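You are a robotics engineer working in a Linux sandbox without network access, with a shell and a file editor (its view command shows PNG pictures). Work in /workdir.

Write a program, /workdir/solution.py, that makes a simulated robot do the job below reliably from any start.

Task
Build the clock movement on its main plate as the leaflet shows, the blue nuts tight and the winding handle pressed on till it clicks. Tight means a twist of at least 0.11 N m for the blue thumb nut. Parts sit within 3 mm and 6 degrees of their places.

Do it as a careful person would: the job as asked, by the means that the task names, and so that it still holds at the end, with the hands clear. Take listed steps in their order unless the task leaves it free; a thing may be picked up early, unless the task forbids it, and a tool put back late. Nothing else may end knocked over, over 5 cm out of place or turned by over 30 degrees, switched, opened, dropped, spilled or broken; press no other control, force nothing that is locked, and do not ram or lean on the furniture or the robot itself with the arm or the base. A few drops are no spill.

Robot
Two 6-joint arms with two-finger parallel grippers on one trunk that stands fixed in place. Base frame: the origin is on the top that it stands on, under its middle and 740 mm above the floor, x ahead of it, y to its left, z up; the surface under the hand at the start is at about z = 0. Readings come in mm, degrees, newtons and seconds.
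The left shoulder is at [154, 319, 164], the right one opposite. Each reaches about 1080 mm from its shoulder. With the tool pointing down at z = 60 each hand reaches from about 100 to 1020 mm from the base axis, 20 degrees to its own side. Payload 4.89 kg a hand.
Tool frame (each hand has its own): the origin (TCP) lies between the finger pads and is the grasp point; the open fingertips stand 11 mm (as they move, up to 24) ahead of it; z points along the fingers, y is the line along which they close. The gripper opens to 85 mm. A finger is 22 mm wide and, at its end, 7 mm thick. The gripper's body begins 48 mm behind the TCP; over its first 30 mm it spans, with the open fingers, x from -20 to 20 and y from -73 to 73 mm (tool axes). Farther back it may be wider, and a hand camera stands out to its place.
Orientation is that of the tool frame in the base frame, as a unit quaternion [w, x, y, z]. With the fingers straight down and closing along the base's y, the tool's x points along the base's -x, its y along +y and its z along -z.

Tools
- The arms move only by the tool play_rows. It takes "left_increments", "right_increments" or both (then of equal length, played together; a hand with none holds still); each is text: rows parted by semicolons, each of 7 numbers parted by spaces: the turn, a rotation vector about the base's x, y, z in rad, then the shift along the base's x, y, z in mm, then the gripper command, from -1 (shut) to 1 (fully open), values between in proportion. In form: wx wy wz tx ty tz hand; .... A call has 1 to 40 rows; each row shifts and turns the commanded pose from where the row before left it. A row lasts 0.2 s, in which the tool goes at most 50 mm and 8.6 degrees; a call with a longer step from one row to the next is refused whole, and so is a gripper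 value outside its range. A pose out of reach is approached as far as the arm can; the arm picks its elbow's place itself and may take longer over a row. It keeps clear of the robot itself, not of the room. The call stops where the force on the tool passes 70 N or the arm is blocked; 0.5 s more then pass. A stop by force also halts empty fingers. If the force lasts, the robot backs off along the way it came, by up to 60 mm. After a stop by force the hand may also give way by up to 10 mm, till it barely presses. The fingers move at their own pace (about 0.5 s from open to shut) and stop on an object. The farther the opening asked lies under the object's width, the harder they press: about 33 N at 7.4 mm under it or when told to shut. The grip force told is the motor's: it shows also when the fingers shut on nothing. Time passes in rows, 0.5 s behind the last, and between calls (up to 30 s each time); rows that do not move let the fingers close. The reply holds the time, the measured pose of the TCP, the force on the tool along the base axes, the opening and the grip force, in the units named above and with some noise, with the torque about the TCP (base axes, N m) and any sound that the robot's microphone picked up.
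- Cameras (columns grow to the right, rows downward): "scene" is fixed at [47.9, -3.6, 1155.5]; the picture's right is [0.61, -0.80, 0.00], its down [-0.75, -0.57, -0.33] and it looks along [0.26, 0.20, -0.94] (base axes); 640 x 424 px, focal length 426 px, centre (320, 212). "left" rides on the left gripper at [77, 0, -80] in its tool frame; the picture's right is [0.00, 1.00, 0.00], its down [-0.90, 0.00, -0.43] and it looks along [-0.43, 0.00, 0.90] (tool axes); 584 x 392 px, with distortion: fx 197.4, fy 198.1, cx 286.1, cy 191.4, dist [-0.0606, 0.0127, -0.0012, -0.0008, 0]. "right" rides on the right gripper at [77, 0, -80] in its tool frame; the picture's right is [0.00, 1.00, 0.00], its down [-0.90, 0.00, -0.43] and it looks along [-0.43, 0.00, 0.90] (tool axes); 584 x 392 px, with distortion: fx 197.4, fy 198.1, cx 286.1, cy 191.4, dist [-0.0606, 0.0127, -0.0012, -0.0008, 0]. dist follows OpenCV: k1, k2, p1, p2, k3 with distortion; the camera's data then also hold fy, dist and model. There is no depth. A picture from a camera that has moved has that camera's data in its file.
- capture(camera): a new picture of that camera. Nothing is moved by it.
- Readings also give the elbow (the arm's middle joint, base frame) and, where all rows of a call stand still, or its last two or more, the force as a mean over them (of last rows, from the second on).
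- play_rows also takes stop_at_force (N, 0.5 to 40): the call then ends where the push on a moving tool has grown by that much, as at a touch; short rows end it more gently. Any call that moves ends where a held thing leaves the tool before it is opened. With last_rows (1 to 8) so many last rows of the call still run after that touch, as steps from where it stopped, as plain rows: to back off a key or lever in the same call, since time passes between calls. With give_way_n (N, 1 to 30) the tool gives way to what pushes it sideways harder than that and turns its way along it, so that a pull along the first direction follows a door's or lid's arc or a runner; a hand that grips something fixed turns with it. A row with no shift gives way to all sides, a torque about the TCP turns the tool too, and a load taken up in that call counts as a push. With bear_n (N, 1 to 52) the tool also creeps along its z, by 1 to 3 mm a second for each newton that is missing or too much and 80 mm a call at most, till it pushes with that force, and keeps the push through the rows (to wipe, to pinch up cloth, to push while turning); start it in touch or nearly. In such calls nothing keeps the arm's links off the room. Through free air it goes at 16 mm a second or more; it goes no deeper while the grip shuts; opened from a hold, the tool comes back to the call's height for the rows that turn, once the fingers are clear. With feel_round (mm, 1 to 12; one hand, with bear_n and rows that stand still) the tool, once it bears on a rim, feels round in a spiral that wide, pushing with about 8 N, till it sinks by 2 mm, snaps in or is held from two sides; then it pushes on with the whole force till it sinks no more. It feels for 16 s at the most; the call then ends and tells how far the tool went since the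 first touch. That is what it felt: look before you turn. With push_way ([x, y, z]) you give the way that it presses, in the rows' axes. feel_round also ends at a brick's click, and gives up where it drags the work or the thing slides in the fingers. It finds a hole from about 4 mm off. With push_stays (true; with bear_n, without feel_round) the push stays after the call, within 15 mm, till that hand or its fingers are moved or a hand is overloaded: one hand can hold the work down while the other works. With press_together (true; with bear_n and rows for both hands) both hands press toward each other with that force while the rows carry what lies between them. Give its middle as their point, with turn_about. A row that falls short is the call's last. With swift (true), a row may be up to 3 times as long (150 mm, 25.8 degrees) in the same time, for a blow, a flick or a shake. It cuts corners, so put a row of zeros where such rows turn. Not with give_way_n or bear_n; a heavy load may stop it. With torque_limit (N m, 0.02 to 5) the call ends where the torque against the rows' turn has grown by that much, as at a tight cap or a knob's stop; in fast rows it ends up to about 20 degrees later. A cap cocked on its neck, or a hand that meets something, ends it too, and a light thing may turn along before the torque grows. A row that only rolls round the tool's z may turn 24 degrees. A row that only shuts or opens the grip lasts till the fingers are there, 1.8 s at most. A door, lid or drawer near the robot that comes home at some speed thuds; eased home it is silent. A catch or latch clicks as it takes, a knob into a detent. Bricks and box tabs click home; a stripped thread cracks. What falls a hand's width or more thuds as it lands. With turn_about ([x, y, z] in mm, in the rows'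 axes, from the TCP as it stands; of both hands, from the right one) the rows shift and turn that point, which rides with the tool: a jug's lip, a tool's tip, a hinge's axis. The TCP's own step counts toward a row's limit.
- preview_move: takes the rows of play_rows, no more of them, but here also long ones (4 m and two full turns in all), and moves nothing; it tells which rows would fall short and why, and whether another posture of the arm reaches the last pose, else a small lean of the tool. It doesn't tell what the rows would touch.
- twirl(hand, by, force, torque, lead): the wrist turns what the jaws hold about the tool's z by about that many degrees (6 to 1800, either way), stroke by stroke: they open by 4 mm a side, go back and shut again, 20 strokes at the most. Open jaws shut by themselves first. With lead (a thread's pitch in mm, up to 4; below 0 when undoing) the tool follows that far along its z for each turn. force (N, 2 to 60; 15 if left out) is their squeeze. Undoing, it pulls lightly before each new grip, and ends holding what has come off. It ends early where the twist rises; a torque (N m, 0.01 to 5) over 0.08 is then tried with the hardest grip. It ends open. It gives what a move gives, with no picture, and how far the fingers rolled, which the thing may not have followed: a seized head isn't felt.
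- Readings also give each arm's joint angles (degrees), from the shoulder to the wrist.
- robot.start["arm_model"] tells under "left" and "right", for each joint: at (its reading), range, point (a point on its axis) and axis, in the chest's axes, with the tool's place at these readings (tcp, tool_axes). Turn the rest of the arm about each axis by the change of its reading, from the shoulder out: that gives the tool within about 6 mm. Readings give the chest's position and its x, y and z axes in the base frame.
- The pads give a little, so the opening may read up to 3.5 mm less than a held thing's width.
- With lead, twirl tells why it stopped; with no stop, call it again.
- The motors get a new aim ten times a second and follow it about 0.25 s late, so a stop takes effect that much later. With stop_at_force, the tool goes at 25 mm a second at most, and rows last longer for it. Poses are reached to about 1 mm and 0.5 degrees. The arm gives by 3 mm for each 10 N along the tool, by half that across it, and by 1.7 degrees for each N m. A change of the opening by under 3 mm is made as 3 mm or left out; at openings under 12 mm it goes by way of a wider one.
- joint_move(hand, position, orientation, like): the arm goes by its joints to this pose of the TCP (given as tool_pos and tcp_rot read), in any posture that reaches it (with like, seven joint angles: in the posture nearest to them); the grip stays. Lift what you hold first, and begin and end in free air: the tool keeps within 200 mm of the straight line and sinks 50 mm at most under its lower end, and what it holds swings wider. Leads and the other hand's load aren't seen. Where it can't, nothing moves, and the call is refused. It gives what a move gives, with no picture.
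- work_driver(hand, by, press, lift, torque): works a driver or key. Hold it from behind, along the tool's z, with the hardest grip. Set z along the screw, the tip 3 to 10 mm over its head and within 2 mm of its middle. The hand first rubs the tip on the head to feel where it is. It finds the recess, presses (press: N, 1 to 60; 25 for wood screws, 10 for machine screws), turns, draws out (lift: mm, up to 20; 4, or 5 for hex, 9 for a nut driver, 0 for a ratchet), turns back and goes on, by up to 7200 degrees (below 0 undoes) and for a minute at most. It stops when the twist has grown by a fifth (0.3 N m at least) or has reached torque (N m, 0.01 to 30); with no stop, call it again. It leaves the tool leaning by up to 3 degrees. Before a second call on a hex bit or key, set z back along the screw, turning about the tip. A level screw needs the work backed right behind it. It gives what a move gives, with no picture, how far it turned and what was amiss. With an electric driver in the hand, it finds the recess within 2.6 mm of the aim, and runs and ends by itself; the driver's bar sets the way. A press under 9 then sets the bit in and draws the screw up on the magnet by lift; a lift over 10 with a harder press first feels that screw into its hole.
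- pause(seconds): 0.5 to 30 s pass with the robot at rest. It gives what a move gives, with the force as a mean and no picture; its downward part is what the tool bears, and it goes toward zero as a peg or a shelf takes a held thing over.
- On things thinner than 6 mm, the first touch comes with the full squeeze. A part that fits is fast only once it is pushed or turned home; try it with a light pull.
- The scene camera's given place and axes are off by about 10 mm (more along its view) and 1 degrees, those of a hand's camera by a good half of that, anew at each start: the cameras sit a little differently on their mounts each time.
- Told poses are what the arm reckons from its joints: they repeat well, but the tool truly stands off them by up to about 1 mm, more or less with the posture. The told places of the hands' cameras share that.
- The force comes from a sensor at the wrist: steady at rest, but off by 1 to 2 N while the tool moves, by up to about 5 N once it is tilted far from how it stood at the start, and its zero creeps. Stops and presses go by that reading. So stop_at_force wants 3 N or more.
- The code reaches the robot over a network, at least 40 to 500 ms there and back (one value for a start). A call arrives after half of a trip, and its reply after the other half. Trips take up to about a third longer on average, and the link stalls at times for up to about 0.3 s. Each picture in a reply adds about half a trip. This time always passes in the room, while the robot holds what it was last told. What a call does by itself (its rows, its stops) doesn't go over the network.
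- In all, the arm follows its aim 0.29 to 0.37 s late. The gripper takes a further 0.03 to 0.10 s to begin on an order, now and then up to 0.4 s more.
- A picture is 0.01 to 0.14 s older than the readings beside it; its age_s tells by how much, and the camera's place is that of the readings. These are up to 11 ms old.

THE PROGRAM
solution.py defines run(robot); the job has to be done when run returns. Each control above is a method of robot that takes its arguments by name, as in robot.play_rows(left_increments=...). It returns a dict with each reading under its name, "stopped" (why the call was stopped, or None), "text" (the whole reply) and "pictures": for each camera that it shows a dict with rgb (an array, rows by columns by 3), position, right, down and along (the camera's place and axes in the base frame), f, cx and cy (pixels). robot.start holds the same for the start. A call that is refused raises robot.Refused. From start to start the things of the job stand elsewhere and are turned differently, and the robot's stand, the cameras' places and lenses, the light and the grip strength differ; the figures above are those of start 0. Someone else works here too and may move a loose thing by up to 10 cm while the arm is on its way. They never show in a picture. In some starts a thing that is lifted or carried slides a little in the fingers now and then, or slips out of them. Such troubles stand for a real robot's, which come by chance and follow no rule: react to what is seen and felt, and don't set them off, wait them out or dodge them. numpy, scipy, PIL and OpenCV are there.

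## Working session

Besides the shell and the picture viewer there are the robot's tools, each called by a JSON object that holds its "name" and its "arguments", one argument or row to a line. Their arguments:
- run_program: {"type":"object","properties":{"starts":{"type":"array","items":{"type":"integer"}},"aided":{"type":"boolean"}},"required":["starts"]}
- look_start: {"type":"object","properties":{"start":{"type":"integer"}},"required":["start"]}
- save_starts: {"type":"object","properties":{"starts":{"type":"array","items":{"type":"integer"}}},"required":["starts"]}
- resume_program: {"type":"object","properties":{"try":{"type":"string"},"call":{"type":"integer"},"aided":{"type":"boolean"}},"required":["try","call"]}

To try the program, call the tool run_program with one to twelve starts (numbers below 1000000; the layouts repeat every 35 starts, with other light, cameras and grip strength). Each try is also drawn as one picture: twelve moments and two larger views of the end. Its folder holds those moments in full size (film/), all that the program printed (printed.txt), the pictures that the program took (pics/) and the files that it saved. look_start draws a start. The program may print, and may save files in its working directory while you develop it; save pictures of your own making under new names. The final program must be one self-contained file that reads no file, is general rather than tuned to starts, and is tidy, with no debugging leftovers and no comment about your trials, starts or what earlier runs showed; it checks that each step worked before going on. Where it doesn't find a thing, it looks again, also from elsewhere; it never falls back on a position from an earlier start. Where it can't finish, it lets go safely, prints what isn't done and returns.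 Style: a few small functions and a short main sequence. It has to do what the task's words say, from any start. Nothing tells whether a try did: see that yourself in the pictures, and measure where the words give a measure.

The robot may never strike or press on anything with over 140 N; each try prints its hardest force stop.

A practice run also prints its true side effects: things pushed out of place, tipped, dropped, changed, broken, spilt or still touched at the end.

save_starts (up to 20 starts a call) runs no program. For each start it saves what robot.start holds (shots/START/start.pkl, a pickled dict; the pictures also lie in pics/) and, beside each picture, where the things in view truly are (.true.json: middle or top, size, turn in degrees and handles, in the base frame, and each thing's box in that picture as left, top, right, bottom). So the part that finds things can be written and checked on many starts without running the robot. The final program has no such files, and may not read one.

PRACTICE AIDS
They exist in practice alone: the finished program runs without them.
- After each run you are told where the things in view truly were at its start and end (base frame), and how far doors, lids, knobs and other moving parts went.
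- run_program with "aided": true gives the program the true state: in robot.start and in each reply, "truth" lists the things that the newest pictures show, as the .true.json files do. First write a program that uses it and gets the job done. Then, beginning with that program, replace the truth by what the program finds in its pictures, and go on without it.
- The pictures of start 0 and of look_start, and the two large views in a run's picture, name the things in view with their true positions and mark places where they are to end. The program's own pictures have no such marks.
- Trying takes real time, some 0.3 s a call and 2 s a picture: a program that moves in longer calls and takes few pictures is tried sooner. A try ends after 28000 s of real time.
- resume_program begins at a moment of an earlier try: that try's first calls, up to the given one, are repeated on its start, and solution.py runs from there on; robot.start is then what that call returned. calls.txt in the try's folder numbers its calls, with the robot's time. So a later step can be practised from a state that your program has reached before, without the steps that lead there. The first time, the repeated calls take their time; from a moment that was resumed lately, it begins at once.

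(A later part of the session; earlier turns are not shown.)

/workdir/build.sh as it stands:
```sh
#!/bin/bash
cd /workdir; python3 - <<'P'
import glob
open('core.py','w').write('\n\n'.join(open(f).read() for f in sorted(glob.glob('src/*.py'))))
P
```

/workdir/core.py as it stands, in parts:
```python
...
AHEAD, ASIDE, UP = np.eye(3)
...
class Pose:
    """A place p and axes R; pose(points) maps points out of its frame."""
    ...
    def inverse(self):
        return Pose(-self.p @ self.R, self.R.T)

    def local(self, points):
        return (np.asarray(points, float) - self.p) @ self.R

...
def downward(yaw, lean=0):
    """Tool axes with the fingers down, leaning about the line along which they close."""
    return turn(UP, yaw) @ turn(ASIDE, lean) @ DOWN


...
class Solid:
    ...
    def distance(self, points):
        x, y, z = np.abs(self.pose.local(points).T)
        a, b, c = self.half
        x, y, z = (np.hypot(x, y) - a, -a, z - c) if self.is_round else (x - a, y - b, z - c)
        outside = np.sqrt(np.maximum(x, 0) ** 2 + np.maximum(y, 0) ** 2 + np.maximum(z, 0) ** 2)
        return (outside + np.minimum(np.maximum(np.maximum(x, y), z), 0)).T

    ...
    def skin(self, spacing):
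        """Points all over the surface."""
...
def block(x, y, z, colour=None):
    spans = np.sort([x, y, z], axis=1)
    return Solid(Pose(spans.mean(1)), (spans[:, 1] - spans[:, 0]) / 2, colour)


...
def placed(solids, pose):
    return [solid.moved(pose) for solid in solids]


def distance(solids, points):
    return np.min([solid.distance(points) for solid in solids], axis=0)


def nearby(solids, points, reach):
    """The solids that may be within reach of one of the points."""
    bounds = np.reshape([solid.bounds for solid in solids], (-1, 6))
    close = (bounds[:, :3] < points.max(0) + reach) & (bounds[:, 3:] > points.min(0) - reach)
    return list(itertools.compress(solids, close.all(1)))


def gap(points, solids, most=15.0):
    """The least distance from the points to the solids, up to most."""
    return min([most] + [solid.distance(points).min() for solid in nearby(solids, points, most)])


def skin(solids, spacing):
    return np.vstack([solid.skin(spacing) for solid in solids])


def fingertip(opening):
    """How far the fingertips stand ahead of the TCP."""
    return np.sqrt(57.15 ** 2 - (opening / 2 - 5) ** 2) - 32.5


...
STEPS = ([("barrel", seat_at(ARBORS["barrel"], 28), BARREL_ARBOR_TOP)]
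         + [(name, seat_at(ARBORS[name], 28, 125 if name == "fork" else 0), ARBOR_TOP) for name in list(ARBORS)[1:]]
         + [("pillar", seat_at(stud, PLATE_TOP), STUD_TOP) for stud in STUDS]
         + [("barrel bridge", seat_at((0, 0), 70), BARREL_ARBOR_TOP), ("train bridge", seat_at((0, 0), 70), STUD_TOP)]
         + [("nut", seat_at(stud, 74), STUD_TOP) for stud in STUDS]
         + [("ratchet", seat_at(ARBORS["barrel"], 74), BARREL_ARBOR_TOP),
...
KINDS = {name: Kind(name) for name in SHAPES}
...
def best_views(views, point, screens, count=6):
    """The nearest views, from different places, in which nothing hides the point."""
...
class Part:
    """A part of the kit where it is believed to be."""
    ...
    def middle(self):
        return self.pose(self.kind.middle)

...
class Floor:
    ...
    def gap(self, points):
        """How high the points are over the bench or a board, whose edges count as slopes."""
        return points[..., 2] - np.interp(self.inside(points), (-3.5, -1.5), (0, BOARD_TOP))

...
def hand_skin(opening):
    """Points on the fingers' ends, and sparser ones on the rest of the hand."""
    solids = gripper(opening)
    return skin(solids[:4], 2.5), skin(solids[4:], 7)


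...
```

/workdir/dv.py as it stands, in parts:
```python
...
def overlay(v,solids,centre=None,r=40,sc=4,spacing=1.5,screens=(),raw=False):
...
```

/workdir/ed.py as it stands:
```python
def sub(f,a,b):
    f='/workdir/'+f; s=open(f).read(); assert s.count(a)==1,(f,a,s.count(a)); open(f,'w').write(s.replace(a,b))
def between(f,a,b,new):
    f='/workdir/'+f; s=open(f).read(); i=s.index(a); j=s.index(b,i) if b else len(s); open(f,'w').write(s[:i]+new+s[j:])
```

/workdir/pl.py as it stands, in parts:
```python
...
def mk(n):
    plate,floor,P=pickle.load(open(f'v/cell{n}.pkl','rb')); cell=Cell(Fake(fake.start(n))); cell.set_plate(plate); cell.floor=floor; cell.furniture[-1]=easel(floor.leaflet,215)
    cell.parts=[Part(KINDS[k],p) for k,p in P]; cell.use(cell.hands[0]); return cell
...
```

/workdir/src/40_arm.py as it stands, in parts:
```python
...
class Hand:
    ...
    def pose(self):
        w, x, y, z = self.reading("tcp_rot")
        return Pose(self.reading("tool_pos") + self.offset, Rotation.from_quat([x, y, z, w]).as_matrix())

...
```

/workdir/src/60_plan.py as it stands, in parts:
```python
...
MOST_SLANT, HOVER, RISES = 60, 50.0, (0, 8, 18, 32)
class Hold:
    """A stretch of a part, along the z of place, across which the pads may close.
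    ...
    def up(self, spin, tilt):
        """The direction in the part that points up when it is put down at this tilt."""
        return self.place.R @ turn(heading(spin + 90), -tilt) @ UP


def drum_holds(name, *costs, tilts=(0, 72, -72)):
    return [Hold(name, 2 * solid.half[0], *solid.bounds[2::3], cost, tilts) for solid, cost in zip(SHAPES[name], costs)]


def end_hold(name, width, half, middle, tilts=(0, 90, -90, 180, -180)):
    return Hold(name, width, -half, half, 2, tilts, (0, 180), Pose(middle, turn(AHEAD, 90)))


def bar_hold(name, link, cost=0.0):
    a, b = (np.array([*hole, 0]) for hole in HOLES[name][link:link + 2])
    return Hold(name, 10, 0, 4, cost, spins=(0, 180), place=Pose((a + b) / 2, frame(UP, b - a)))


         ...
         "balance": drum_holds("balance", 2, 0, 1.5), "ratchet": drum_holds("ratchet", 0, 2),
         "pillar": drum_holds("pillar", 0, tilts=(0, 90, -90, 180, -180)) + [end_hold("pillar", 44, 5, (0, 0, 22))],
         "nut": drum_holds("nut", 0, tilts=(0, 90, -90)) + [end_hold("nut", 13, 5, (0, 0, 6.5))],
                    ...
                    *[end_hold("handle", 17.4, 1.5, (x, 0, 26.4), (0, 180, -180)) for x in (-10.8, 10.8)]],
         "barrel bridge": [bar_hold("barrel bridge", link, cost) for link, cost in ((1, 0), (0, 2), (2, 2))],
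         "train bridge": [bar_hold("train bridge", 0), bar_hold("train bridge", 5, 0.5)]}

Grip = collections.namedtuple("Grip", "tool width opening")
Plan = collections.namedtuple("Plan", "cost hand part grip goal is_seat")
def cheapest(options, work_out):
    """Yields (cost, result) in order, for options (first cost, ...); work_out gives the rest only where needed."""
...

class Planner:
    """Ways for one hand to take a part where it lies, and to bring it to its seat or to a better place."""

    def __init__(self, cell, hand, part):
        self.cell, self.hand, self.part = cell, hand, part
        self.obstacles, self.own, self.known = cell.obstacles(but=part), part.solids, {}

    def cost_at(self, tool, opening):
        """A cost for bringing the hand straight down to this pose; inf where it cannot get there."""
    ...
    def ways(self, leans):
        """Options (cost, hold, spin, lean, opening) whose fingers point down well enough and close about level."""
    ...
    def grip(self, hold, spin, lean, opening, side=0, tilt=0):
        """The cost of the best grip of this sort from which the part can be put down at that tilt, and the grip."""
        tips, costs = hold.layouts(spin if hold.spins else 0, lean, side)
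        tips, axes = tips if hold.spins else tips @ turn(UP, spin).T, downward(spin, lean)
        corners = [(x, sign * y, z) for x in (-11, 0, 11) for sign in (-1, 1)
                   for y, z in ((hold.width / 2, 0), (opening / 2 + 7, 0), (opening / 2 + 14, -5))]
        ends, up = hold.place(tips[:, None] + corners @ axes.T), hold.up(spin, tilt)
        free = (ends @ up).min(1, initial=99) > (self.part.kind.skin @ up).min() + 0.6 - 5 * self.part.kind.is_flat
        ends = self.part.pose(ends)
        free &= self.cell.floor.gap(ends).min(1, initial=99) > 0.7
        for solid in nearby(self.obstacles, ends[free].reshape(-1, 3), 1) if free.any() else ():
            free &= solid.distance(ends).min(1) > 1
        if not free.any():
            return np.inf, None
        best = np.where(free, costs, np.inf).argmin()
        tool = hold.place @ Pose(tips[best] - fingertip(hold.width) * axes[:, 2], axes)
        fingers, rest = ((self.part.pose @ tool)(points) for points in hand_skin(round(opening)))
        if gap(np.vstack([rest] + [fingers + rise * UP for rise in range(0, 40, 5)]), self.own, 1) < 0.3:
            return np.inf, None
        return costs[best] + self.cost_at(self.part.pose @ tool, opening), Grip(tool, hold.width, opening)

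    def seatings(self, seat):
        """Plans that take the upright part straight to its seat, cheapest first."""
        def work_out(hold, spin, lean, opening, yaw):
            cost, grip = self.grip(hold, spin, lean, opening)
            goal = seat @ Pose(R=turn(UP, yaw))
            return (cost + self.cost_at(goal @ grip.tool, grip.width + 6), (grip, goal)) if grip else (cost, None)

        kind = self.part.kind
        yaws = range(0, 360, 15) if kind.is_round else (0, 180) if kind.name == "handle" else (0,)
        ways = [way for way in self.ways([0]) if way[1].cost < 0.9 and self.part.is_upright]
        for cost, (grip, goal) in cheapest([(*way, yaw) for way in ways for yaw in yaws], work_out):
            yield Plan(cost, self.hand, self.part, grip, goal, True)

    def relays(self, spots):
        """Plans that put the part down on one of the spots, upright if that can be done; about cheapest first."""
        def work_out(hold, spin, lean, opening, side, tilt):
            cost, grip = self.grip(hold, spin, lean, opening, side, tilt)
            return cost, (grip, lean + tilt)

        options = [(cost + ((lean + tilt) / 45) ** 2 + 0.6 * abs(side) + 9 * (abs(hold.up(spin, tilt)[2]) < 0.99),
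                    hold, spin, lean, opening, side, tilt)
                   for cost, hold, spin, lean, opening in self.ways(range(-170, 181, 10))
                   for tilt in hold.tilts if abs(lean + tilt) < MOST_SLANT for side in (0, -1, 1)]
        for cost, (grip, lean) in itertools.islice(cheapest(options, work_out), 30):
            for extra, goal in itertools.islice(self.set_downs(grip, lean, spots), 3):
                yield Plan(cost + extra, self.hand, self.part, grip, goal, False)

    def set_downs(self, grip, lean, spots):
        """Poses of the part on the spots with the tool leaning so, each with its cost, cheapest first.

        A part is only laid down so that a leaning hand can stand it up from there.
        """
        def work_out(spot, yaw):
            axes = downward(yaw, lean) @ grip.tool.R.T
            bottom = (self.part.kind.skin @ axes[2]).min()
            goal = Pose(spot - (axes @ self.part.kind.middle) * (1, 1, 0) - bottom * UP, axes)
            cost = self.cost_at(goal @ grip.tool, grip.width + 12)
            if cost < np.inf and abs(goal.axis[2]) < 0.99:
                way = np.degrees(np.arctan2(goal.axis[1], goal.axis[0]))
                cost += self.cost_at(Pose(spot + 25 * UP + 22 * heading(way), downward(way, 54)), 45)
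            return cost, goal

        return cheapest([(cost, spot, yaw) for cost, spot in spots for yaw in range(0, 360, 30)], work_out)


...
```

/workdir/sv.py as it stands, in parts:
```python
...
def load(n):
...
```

View /workdir/v/m.png

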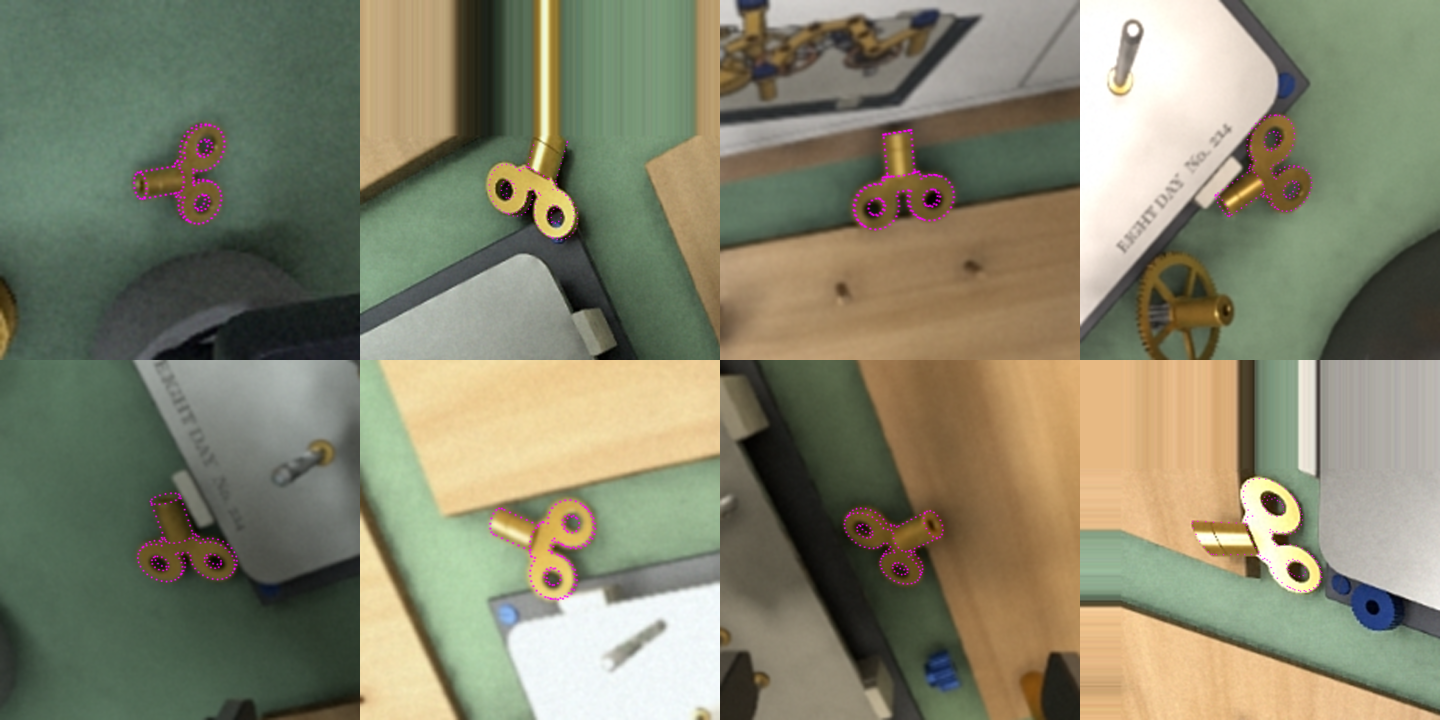

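```bash
cd /workdir; export OMP_NUM_THREADS=1 OPENBLAS_NUM_THREADS=1; python3 - <<'E'
from ed import *
f='src/60_plan.py'
between(f,'def end_hold','def bar_hold','')
between(f,'''         "pillar": drum_holds''','''         "barrel bridge"''','''         "pillar": drum_holds("pillar", 0, tilts=(0, 90, -90, 180, -180)), "nut": drum_holds("nut", 0, tilts=(0, 90, -90)),
         "handle": [Hold("handle", 3, 15.7, 22, spins=(0, 180)), Hold("handle", 39, 25.4, 27.4, 1, (0, 98, -98), (-90, 90)),
                    Hold("handle", 10.3, 0, 15.7, 1, (0, 98, -98), (-90, 90))],
''')
sub(f,'Grip = collections.namedtuple("Grip", "tool width opening")','Grip = collections.namedtuple("Grip", "tool width opening doubt", defaults=[3.5])')
sub(f,'''class Planner:''','''def finger_corners(width, opening):
    """Corners of the fingers' ends, open and shut, from the point between the fingertips."""
    return np.array([(x, sign * y, z) for x in (-11, 0, 11) for sign in (-1, 1)
                     for y, z in ((width / 2, 0), (opening / 2 + 7, 0), (opening / 2 + 14, -5))])


def squeezes(points):
    """For points in the tool's axes: places of the fingertips at which the pads catch them, with widths and costs."""
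    x, y, z = points.T
    middles, tips = (grid.reshape(-1, 1) for grid in np.meshgrid(np.arange(x.min() - 6, x.max() + 7, 3),
                                                                 np.arange(z.min() + 2, z.max() + 5, 1.0)))
    margin = np.minimum(11 - np.abs(x - middles), tips - z)
    low, high = (sign * np.where(margin > -1, sign * y, np.inf).min(1, keepdims=True) for sign in (1, -1))
    patches = [(margin > 1.5) & (np.abs(y - end) < 0.8) for end in (low, high)]
    good = patches[0].any(1) & patches[1].any(1)
    a, b = (patch[good] @ points / patch[good].sum(1, keepdims=True) for patch in patches)
    depth = np.min([(patch * margin)[good].max(1) for patch in patches], axis=0)
    widths = (high - low)[good, 0]
    skew = np.linalg.norm((a - b)[:, ::2], axis=1) / (widths + 1)
    costs = (skew / 0.25) ** 2 + 6 / depth + np.linalg.norm((a + b) / 2 - points.mean(0), axis=1) / 10
    places = np.c_[middles[good], (low[good] + high[good]) / 2, tips[good]]
    return [item for item, slant in zip(zip(costs, places, widths), skew) if slant < 0.5 and 6 < item[2] < 70]


class Planner:''')
between(f,'''        corners = [(x, sign * y, z) for x in (-11, 0, 11) for sign in (-1, 1)
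                   for y, z in ((hold.width''','    def seatings','''        ends, up = hold.place(tips[:, None] + finger_corners(hold.width, opening) @ axes.T), hold.up(spin, tilt)
        lowest = (self.part.kind.skin @ up).min() + 0.6 - 5 * self.part.kind.is_flat
        free = ((ends @ up).min(1, initial=99) > lowest) & self.have_room(self.part.pose(ends), 0.7)
        if not free.any():
            return np.inf, None
        best = np.where(free, costs, np.inf).argmin()
        grip = Grip(hold.place @ Pose(tips[best] - fingertip(hold.width) * axes[:, 2], axes), hold.width, opening)
        return costs[best] + self.cost_of(grip), grip

    def have_room(self, ends, least):
        """Which of these sets of finger corners clear the bench, and everything on it."""
        free = self.cell.floor.gap(ends).min(1, initial=99) > least
        for solid in nearby(self.obstacles, ends[free].reshape(-1, 3), 1) if free.any() else ():
            free &= solid.distance(ends).min(1) > 1
        return free

    def cost_of(self, grip):
        tool = self.part.pose @ grip.tool
        fingers, rest = (tool(points) for points in hand_skin(round(grip.opening)))
        is_free = gap(np.vstack([rest] + [fingers + rise * UP for rise in range(0, 40, 5)]), self.own, 1) > 0.3
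        return self.cost_at(tool, grip.opening) if is_free else np.inf

''')
sub(f,'''            return (cost + self.cost_at(goal @ grip.tool, grip.width + 6), (grip, goal)) if grip else (cost, None)''',
'''            return (cost + self.cost_at(goal @ grip.tool, grip.width + 6) if cost < np.inf else cost), (grip, goal)''')
between(f,'    def relays(self','    def set_downs','''    def holdings(self):
        """Grips by the part's holds, with the lean at which to put it down, upright if that can be done."""
        def work_out(hold, spin, lean, opening, side, tilt):
            cost, grip = self.grip(hold, spin, lean, opening, side, tilt)
            return cost, (grip, lean + tilt)

        options = [(cost + ((lean + tilt) / 45) ** 2 + 0.6 * abs(side) + 9 * (abs(hold.up(spin, tilt)[2]) < 0.99),
                    hold, spin, lean, opening, side, tilt)
                   for cost, hold, spin, lean, opening in self.ways(range(-170, 181, 10))
                   for tilt in hold.tilts if abs(lean + tilt) < MOST_SLANT for side in (0, -1, 1)]
        return cheapest(options, work_out)

    def pinchings(self):
        """Grips by whatever of the part lies between the pads, which may shift it; it is put down as it lay."""
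        part, options = self.part, []
        points = part.pose(part.kind.skin[::1 + len(part.kind.skin) // 1500])
        for yaw, lean in itertools.product(range(0, 360, 15), (0, -20, 20, -40, 40)):
            axes = downward(yaw, lean)
            found = sorted(squeezes(points @ axes), key=lambda item: item[0])
            ends = np.reshape([tip + finger_corners(width, width + 7) for _, tip, width in found], (-1, 18, 3)) @ axes.T
            for cost, tip, width in itertools.islice(itertools.compress(found, self.have_room(ends, 0.2)), 0, 30, 6):
                tool = part.pose.inverse() @ Pose(axes @ (tip - fingertip(width) * UP), axes)
                options.append((11 + cost + 2 * (lean / 45) ** 2, Grip(tool, width, width + 7, 0.6 * width), lean))
        return cheapest(options, lambda grip, lean: (self.cost_of(grip), (grip, lean)))

    def relays(self, spots):
        """Plans that put the part down on one of the spots, about cheapest first."""
        for grips in (self.holdings, self.pinchings):
            for cost, (grip, lean) in itertools.islice(grips(), 20):
                for extra, goal in itertools.islice(self.set_downs(grip, lean, spots), 2):
                    yield Plan(cost + extra, self.hand, self.part, grip, goal, False)

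''')
E
./build.sh; cat > t1.py <<'E'
from pl import *
ims=[]
for a in '9,handle,84,8 17,handle,358,93 19,handle,465,-82 25,handle,209,-407 30,handle,152,-5 34,handle,380,51 9,pillar,321,161 32,nut,382,81'.split():
    n,k,x,y=a.split(','); cell=mk(int(n)); part=min((p for p in cell.parts if p.kind.name==k),key=lambda p:np.hypot(p.middle[0]-int(x),p.middle[1]-int(y)))
    if k=='handle': cell.parts=[part]; cell.built=[Part(KINDS[nm],cell.plate@s) for nm,s,_ in STEPS[:-1]]
    best=None
    for h in cell.hands:
        t=time.time(); G=list(itertools.islice(Planner(cell,h,part).pinchings(),20)); print(a,h.side,len(G),'%.1fs'%(time.time()-t),[(round(float(c),1),round(float(g.width)),l) for c,(g,l) in G[:4]])
        if G and (not best or G[0][0]<best[0]): best=G[0]
    d=load(int(n)); v=best_views(d.views,part.middle,cell.main_plate[1:3],1)[0]; r=int(60*197/v.pose.local(part.middle)[2])
    sol=[]
    if best: g=best[1][0]; tp=fingertip(g.width); sol=placed([block((-11,11),(s*g.opening/2,s*(g.opening/2+7)),(tp-1,tp),0) for s in(-1,1)],part.pose@g.tool)
    ims.append(cv2.resize(overlay(v,sol,part.middle,r,3,1),(360,360),interpolation=cv2.INTER_AREA))
cv2.imwrite('v/m.png',np.vstack([np.hstack(ims[i:i+4]) for i in range(0,len(ims),4)]))
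E
python3 t1.py
```

```text
9,handle,84,8 left 8 1.5s [(16.3, 36, 20), (16.6, 39, -20), (16.7, 18, 0), (16.8, 17, 0)]
9,handle,84,8 right 9 1.5s [(16.3, 36, 20), (16.5, 18, 0), (16.8, 17, 0), (16.9, 39, -20)]
17,handle,358,93 left 20 1.0s [(14.2, 39, 0), (14.7, 39, 0), (14.9, 39, 0), (15.3, 39, 0)]
17,handle,358,93 right 20 1.0s [(14.3, 39, 0), (14.6, 39, 0), (14.9, 39, 0), (15.3, 36, 0)]
19,handle,465,-82 left 11 0.8s [(14.0, 39, -20), (14.4, 39, 0), (15.7, 38, 0), (15.8, 39, -40)]
19,handle,465,-82 right 9 0.8s [(14.0, 39, -20), (14.3, 39, 0), (15.7, 38, 0), (16.0, 39, 20)]
25,handle,209,-407 left 2 0.9s [(15.4, 38, 0), (18.0, 38, 0)]
25,handle,209,-407 right 0 0.7s []
30,handle,152,-5 left 20 0.7s [(15.0, 18, 0), (15.1, 18, 0), (15.1, 18, 0), (15.7, 35, 0)]
30,handle,152,-5 right 20 0.7s [(15.1, 18, 0), (15.2, 18, 0), (15.4, 35, 0), (15.5, 18, 0)]
34,handle,380,51 left 0 0.5s []
34,handle,380,51 right 0 0.5s []
9,pillar,321,161 left 20 0.4s [(13.4, 44, 20), (13.8, 44, 20), (13.9, 44, 0), (14.1, 44, -20)]
9,pillar,321,161 right 20 0.4s [(13.6, 44, -20), (13.8, 44, 20), (13.8, 44, 0), (13.8, 44, 20)]
32,nut,382,81 left 20 0.9s [(13.8, 19, 20), (13.8, 18, -20), (13.9, 19, 0), (14.0, 18, -20)]
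32,nut,382,81 right 20 0.9s [(13.8, 19, 20), (14.0, 19, 0), (14.0, 18, -20), (14.1, 19, 0)]
```

View /workdir/v/m.png

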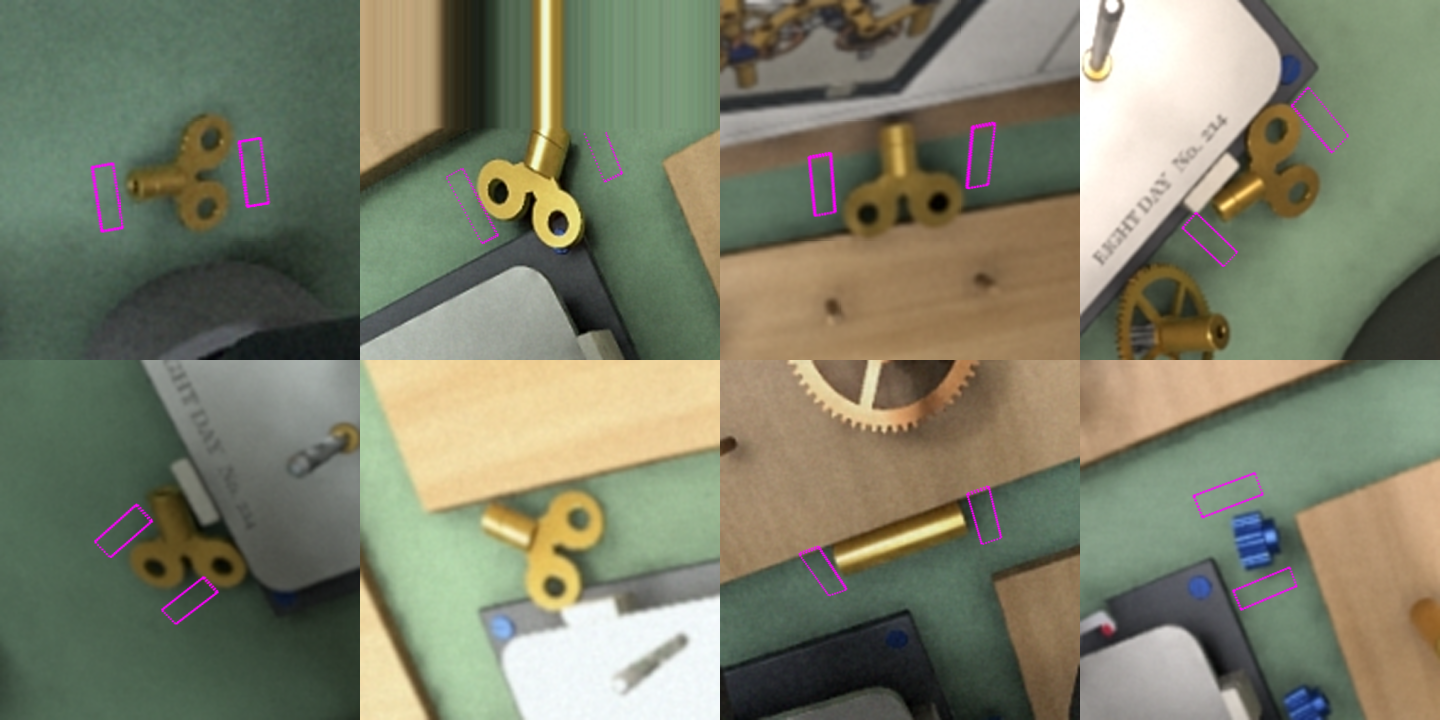

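```bash
cd /workdir && wc -l src/*.py && cat build.sh && cat solution.py && cat dev.json
```

```text
   89 src/10_base.py
  130 src/20_solids.py
   72 src/30_kit.py
  258 src/35_vision.py
  315 src/37_search.py
  172 src/40_arm.py
  114 src/50_cell.py
  110 src/55_survey.py
  253 src/60_plan.py
  205 src/70_build.py
    9 src/90_main.py
 1727 total
#!/bin/bash
cd /workdir; python3 - <<'P'
import glob
open('core.py','w').write('\n\n'.join(open(f).read() for f in sorted(glob.glob('src/*.py'))))
P
import sys; sys.path.insert(0,'/workdir')
def run(robot):
    import harness; harness.main(robot)
{}
```

```bash
cd /workdir && cat src/10_base.py src/20_solids.py src/30_kit.py
```

```text
import collections
import functools
import heapq
import itertools

import cv2
import numpy as np
from scipy import ndimage
from scipy.spatial.transform import Rotation

AHEAD, ASIDE, UP = np.eye(3)
DOWN = np.diag([-1.0, 1.0, -1.0])


class Trouble(Exception):
    """A step did not work out."""


def unit(v):
    v = np.asarray(v, float)
    return v / np.maximum(np.linalg.norm(v, axis=-1, keepdims=True), 1e-9)


def turn(axis, degrees):
    return cv2.Rodrigues(unit(axis) * np.radians(degrees))[0]


def heading(degrees):
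    return np.array([np.cos(np.radians(degrees)), np.sin(np.radians(degrees)), 0.0])


def angle(a, b):
    return np.degrees(np.arccos(np.clip(unit(a) @ unit(b), -1, 1)))


def swing(a, b):
    """The shortest turn that takes direction a to direction b."""
    axis = np.cross(a, b)
    return turn(axis if np.linalg.norm(axis) > 1e-9 else (1, 0, 0), angle(a, b))


def frame(z, x):
    """Axes with the given z, and their x as near to the given one as may be."""
    z = unit(z)
    x = unit(x - z * (z @ x))
    return np.array([x, np.cross(z, x), z]).T


class Pose:
    """A place p and axes R; pose(points) maps points out of its frame."""

    def __init__(self, p=(0, 0, 0), R=np.eye(3)):
        self.p, self.R = np.array(p, float), np.array(R, float)

    def __call__(self, points):
        return np.asarray(points, float) @ self.R.T + self.p

    def __matmul__(self, other):
        return Pose(self(other.p), self.R @ other.R)

    def __add__(self, shift):
        return Pose(self.p + shift, self.R)

    def inverse(self):
        return Pose(-self.p @ self.R, self.R.T)

    def local(self, points):
        return (np.asarray(points, float) - self.p) @ self.R

    def nudged(self, step):
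        """Shifted by step[:3] and turned about its own origin by the rotation vector step[3:]."""
        return Pose(self.p + step[:3], cv2.Rodrigues(np.array(step[3:], float))[0] @ self.R)

    def step_to(self, other):
        return np.r_[other.p - self.p, Rotation.from_matrix(other.R @ self.R.T).as_rotvec()]

    @property
    def axis(self):
        return self.R[:, 2]

    @property
    def tilt(self):
        return angle(self.axis, UP)


@functools.cache
def downward(yaw, lean=0):
    """Tool axes with the fingers down, leaning about the line along which they close."""
    return turn(UP, yaw) @ turn(ASIDE, lean) @ DOWN
# ---------------------------------------------------------------- solid shapes


class Solid:
    """A box, or an upright cylinder with an optional bore; half holds its half sizes."""

    def __init__(self, pose, half, colour, is_round=False, bore=0.0):
        self.pose, self.half, self.colour = pose, np.array(half, float), colour
        self.is_round, self.bore = is_round, bore

    def moved(self, pose):
        return Solid(pose @ self.pose, self.half, self.colour, self.is_round, self.bore)

    def bounds(self):
        reach = np.abs(self.pose.R) @ self.half
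        return np.r_[self.pose.p - reach, self.pose.p + reach]

    def distance(self, points):
        x, y, z = np.abs(self.pose.local(points).T)
        a, b, c = self.half
        x, y, z = (np.hypot(x, y) - a, -a, z - c) if self.is_round else (x - a, y - b, z - c)
        outside = np.sqrt(np.maximum(x, 0) ** 2 + np.maximum(y, 0) ** 2 + np.maximum(z, 0) ** 2)
        return (outside + np.minimum(np.maximum(np.maximum(x, y), z), 0)).T

    def entry(self, eye, rays, grow=0.0):
        """How many ray lengths from the eye each ray enters the solid; inf where it misses."""
        o, d, half = self.pose.local(eye), np.ascontiguousarray((rays @ self.pose.R).T) + 1e-9, self.half + grow
        near, far = 0.0, np.inf
        for k in (2,) if self.is_round else range(3):
            middle, chord = -o[k] / d[k], np.abs(half[k] / d[k])
            near, far = np.maximum(near, middle - chord), np.minimum(far, middle + chord)
        if self.is_round:
            square = d[0] ** 2 + d[1] ** 2
            middle = -(d[0] * o[0] + d[1] * o[1]) / square
            miss = o[:2] @ o[:2] - middle ** 2 * square
            chord = np.sqrt(np.maximum(half[0] ** 2 - miss, 0) / square)
            near, far = np.maximum(near, middle - chord), np.minimum(far, middle + chord)
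            if self.bore:
                chord = np.sqrt(np.maximum((self.bore - grow) ** 2 - miss, 0) / square)
                near = np.where(np.abs(near - middle) < chord, middle + chord, near)
        return np.where((near < far) & (near > 0), near, np.inf).T

    def outline(self, eye, spacing):
        """Points on the edges, and on the flanks as seen from the eye, with their tangents."""
        points, tangents = [], []
        if self.is_round:
            for radius, end in itertools.product({self.half[0], self.bore} - {0}, (-1, 1)):
                a = np.linspace(0, 2 * np.pi, max(12, int(6.3 * radius / spacing)), endpoint=False)
                points.append(np.c_[radius * np.cos(a), radius * np.sin(a), 0 * a + end * self.half[2]])
                tangents.append(np.c_[-np.sin(a), np.cos(a), 0 * a])
            x, y, _ = self.pose.local(eye)
            spread = np.degrees(np.arccos(min(1, self.half[0] / max(np.hypot(x, y), 1e-6))))
            lines = [(self.half[0] * heading(np.degrees(np.arctan2(y, x)) + s * spread), 2) for s in (-1, 1)]
        else:
            lines = [(self.half * np.roll([0, a, b], k), k) for k in range(3) for a in (-1, 1) for b in (-1, 1)]
        for middle, k in lines:
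            count = int(2 * self.half[k] / spacing)
            along = ((np.arange(count) + 0.5) / max(count, 1) * 2 - 1) * self.half[k]
            points.append(middle + np.outer(along, np.eye(3)[k]))
            tangents.append(np.tile(np.eye(3)[k], (count, 1)))
        return self.pose(np.vstack(points)), np.vstack(tangents) @ self.pose.R.T

    def skin(self, spacing):
        """Points all over the surface."""
        counts = [int(np.ceil(2 * h / spacing)) + 1 for h in self.half]
        grid = np.stack(np.meshgrid(*[np.linspace(-1, 1, n) for n in counts]), -1).reshape(-1, 3)
        grid = grid[np.abs(grid).max(1) == 1]
        if self.is_round:
            grid[:, :2] = unit(grid[:, :2]) * np.abs(grid[:, :2]).max(1, keepdims=True)
        return self.pose(grid * self.half)


def drum(diameter, bottom, top, colour=None, bore=0.0, at=(0, 0)):
    half = (diameter / 2, diameter / 2, (top - bottom) / 2)
    return Solid(Pose((*at, (top + bottom) / 2)), half, colour, True, bore / 2)


def block(x, y, z, colour=None):
    spans = np.sort([x, y, z], axis=1)
    return Solid(Pose(spans.mean(1)), (spans[:, 1] - spans[:, 0]) / 2, colour)


def bar(a, b, width, depth, colour=None, normal=UP):
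    a, b = np.array(a, float), np.array(b, float)
    axes = np.c_[unit(b - a), np.cross(normal, unit(b - a)), normal]
    return Solid(Pose((a + b) / 2, axes), (np.linalg.norm(b - a) / 2, width / 2, depth / 2), colour)


def placed(solids, pose):
    return [solid.moved(pose) for solid in solids]


def distance(solids, points):
    return np.min([solid.distance(points) for solid in solids], axis=0)


def nearby(solids, points, reach):
    """The solids that may be within reach of one of the points."""
    bounds = np.reshape([solid.bounds for solid in solids], (-1, 6))
    close = (bounds[:, :3] < points.max(0) + reach) & (bounds[:, 3:] > points.min(0) - reach)
    return list(itertools.compress(solids, close.all(1)))


def gap(points, solids, most=15.0):
    """The least distance from the points to the solids, up to most."""
    return min([most] + [solid.distance(points).min() for solid in nearby(solids, points, most)])


def skin(solids, spacing):
    return np.vstack([solid.skin(spacing) for solid in solids])


def fingertip(opening):
    """How far the fingertips stand ahead of the TCP."""
    return np.sqrt(57.15 ** 2 - (opening / 2 - 5) ** 2) - 32.5


def gripper(opening):
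    """The hand in its tool frame, pads first."""
    tip, pad = fingertip(opening), opening / 2
    across = np.array([1.0, 0, 0])
    solids = [block((-half, half), (s * (pad + inner), s * (pad + outer)), (tip - 37 - back, tip - back))
              for half, inner, outer, back in ((11, 0, 7, 0), (10, 6, 14, 5)) for s in (-1, 1)]
    for s in (-1, 1):
        solids += [block((-15, 15), (s * pad, s * (pad + 33)), (tip - 57, tip - 40)),
                   bar((0, s * (pad + 26), tip - 45), (0, s * (62 + pad / 5), -70 - pad * 0.6), 16, 36, normal=across),
                   bar((0, s * (pad + 8), tip - 42), (0, s * 13, -80), 14, 40, normal=across)]
    return solids + [block((-20, 20), (-42, 42), (-103, -48)), drum(77, -150, -101),
                     block((-58, -30), (-18, 18), (-126, -85)), block((40, 100), (-17, 17), (-122, -82))]
# ---------------------------------------------------------------- the kit, in mm

BRASS, COPPER, STEEL, BLUE, WOOD, MAT = range(6)
MIRROR, NOTHING = -1, -2  # polished shafts look like steel, or like what is round them

# Places on the main plate: x to the right and y away, as in the leaflet's view from above.
ARBORS = {"barrel": (-58.0, -8.0), "centre": (-29.8, 11.8), "third": (-4.1, -6.2), "fourth": (9.9, 18.1),
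          "escape": (34.3, 22.4), "fork": (47.5, 3.6), "balance": (63.6, -19.3)}
STUDS = [(-86.0, -41.0), (-36.0, 50.0), (-10.0, -45.0), (87.0, 10.0)]
BOARD_TOP, PLATE_TOP, COLLAR_TOP, ARBOR_TOP, STUD_TOP, BARREL_ARBOR_TOP = 8.0, 26.0, 27.0, 76.0, 84.0, 91.0
PLATE = ([block((-112, 112), (-71, 71), (0, 6), STEEL),
          block((-98, 98), (-51, 51), (23, PLATE_TOP), STEEL), block((-88, 88), (-61, 61), (23, PLATE_TOP), STEEL)]
         + [drum(20, 23, PLATE_TOP, STEEL, at=(x, y)) for x in (-88, 88) for y in (-51, 51)]
         + [block((x - 9, x + 9), (y * 61.5, y * 67), (6, 28), STEEL) for x in (-62, 62) for y in (-1, 1)]
         + [drum(7.4, 6, 7.3, BLUE, at=(x, y)) for x in (-104, 104) for y in (-64, 64)]
         + [drum(8.2, PLATE_TOP, COLLAR_TOP, BRASS, at=at) for at in ARBORS.values()]
         + [drum(3.5, COLLAR_TOP, BARREL_ARBOR_TOP if name == "barrel" else ARBOR_TOP, STEEL, at=at)
            for name, at in ARBORS.items()]
         + [drum(4.8, PLATE_TOP, STUD_TOP, STEEL, at=at) for at in STUDS])


def hub(bottom, top=42, colour=BRASS, diameter=11.7):
    return drum(diameter, bottom, top, colour, bore=3.8)


def wheel(colour, outside, inside, level):
    return [hub(level + 2.4), drum(outside, level, level + 2.4, colour, bore=inside), drum(11.6, 0, level, MIRROR)]


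def ring(x):
    return Solid(Pose((x, 0, 26.4), turn((1, 0, 0), 90)), (8.7, 8.7, 1.5), BRASS, True, 3.3)


def bridge(holes):
    ends = [np.array([*hole, 2.0]) for hole in holes]
    return ([drum(18, 0, 4, BRASS, 5.3, hole) if hole in STUDS else drum(15, 0, 4, BRASS, 4.2, hole) for hole in holes]
            + [bar(a + 4 * unit(b - a), b - 4 * unit(b - a), 10, 4, BRASS) for a, b in zip(ends, ends[1:])])


HOLES = {"barrel bridge": [STUDS[0], ARBORS["barrel"], ARBORS["centre"], STUDS[1]],
         "train bridge": [STUDS[2], *list(ARBORS.values())[2:], STUDS[3]]}
SHAPES = {
    "barrel": [hub(17.7, colour=MIRROR), drum(50.3, 4, 17.7, BRASS), drum(57, 1, 4, BRASS)],
    "centre": wheel(BRASS, 50, 42, 20.4),
    "third": wheel(COPPER, 44.5, 35.5, 24),
    "fourth": wheel(STEEL, 37, 29.2, 27.7),
    "escape": wheel(BLUE, 25.5, 15.5, 30.6),
    "fork": [hub(33.4), drum(8.8, 0, 31.2, MIRROR), bar((0, 0, 32.3), (-18.5, 0, 32.3), 3.3, 2.2, STEEL)]
            + [bar((-17, y / 4, 32.3), (-21, y, 32.3), 1.7, 2.2, STEEL) for y in (-2.6, 2.6)]
            + [bar((2, 0, 32.3), (8, y, 32.3), 3.5, 2.2, STEEL) for y in (-15.6, 15.6)]
            + [block((9, 11.7), (y - 1.2, y + 1.2), (31.2, 33.4), COPPER) for y in (-13, 13)],
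    "balance": [hub(38), drum(40, 35.2, 38, COPPER, bore=34.5), drum(8.8, 0, 35.2, MIRROR),
                drum(30, 38, 38.4, STEEL, bore=13)],
    "pillar": [drum(11.7, 0, 44, BRASS, bore=4.8)],
    "nut": [drum(17.5, 4.3, 13, BLUE, bore=4.6), drum(12, 0, 4.3, BLUE)],
    "ratchet": [hub(3, 11, STEEL, 12.7), drum(28.7, 0, 3, STEEL, bore=3.8)],
    "handle": [drum(10.3, 0, 15.7, BRASS), block((-7, 7), (-1.5, 1.5), (15.7, 22), BRASS), ring(-10.8), ring(10.8)],
    **{name: bridge(holes) for name, holes in HOLES.items()}}


def seat_at(place, height, yaw=0):
    return Pose((*place, height), turn(UP, yaw))


# The leaflet's steps: each part, its seat on the plate, and the height at which it meets its pin.
STEPS = ([("barrel", seat_at(ARBORS["barrel"], 28), BARREL_ARBOR_TOP)]
         + [(name, seat_at(ARBORS[name], 28, 125 if name == "fork" else 0), ARBOR_TOP) for name in list(ARBORS)[1:]]
         + [("pillar", seat_at(stud, PLATE_TOP), STUD_TOP) for stud in STUDS]
         + [("barrel bridge", seat_at((0, 0), 70), BARREL_ARBOR_TOP), ("train bridge", seat_at((0, 0), 70), STUD_TOP)]
         + [("nut", seat_at(stud, 74), STUD_TOP) for stud in STUDS]
         + [("ratchet", seat_at(ARBORS["barrel"], 74), BARREL_ARBOR_TOP),
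            ("handle", seat_at(ARBORS["barrel"], 85), BARREL_ARBOR_TOP)])
```

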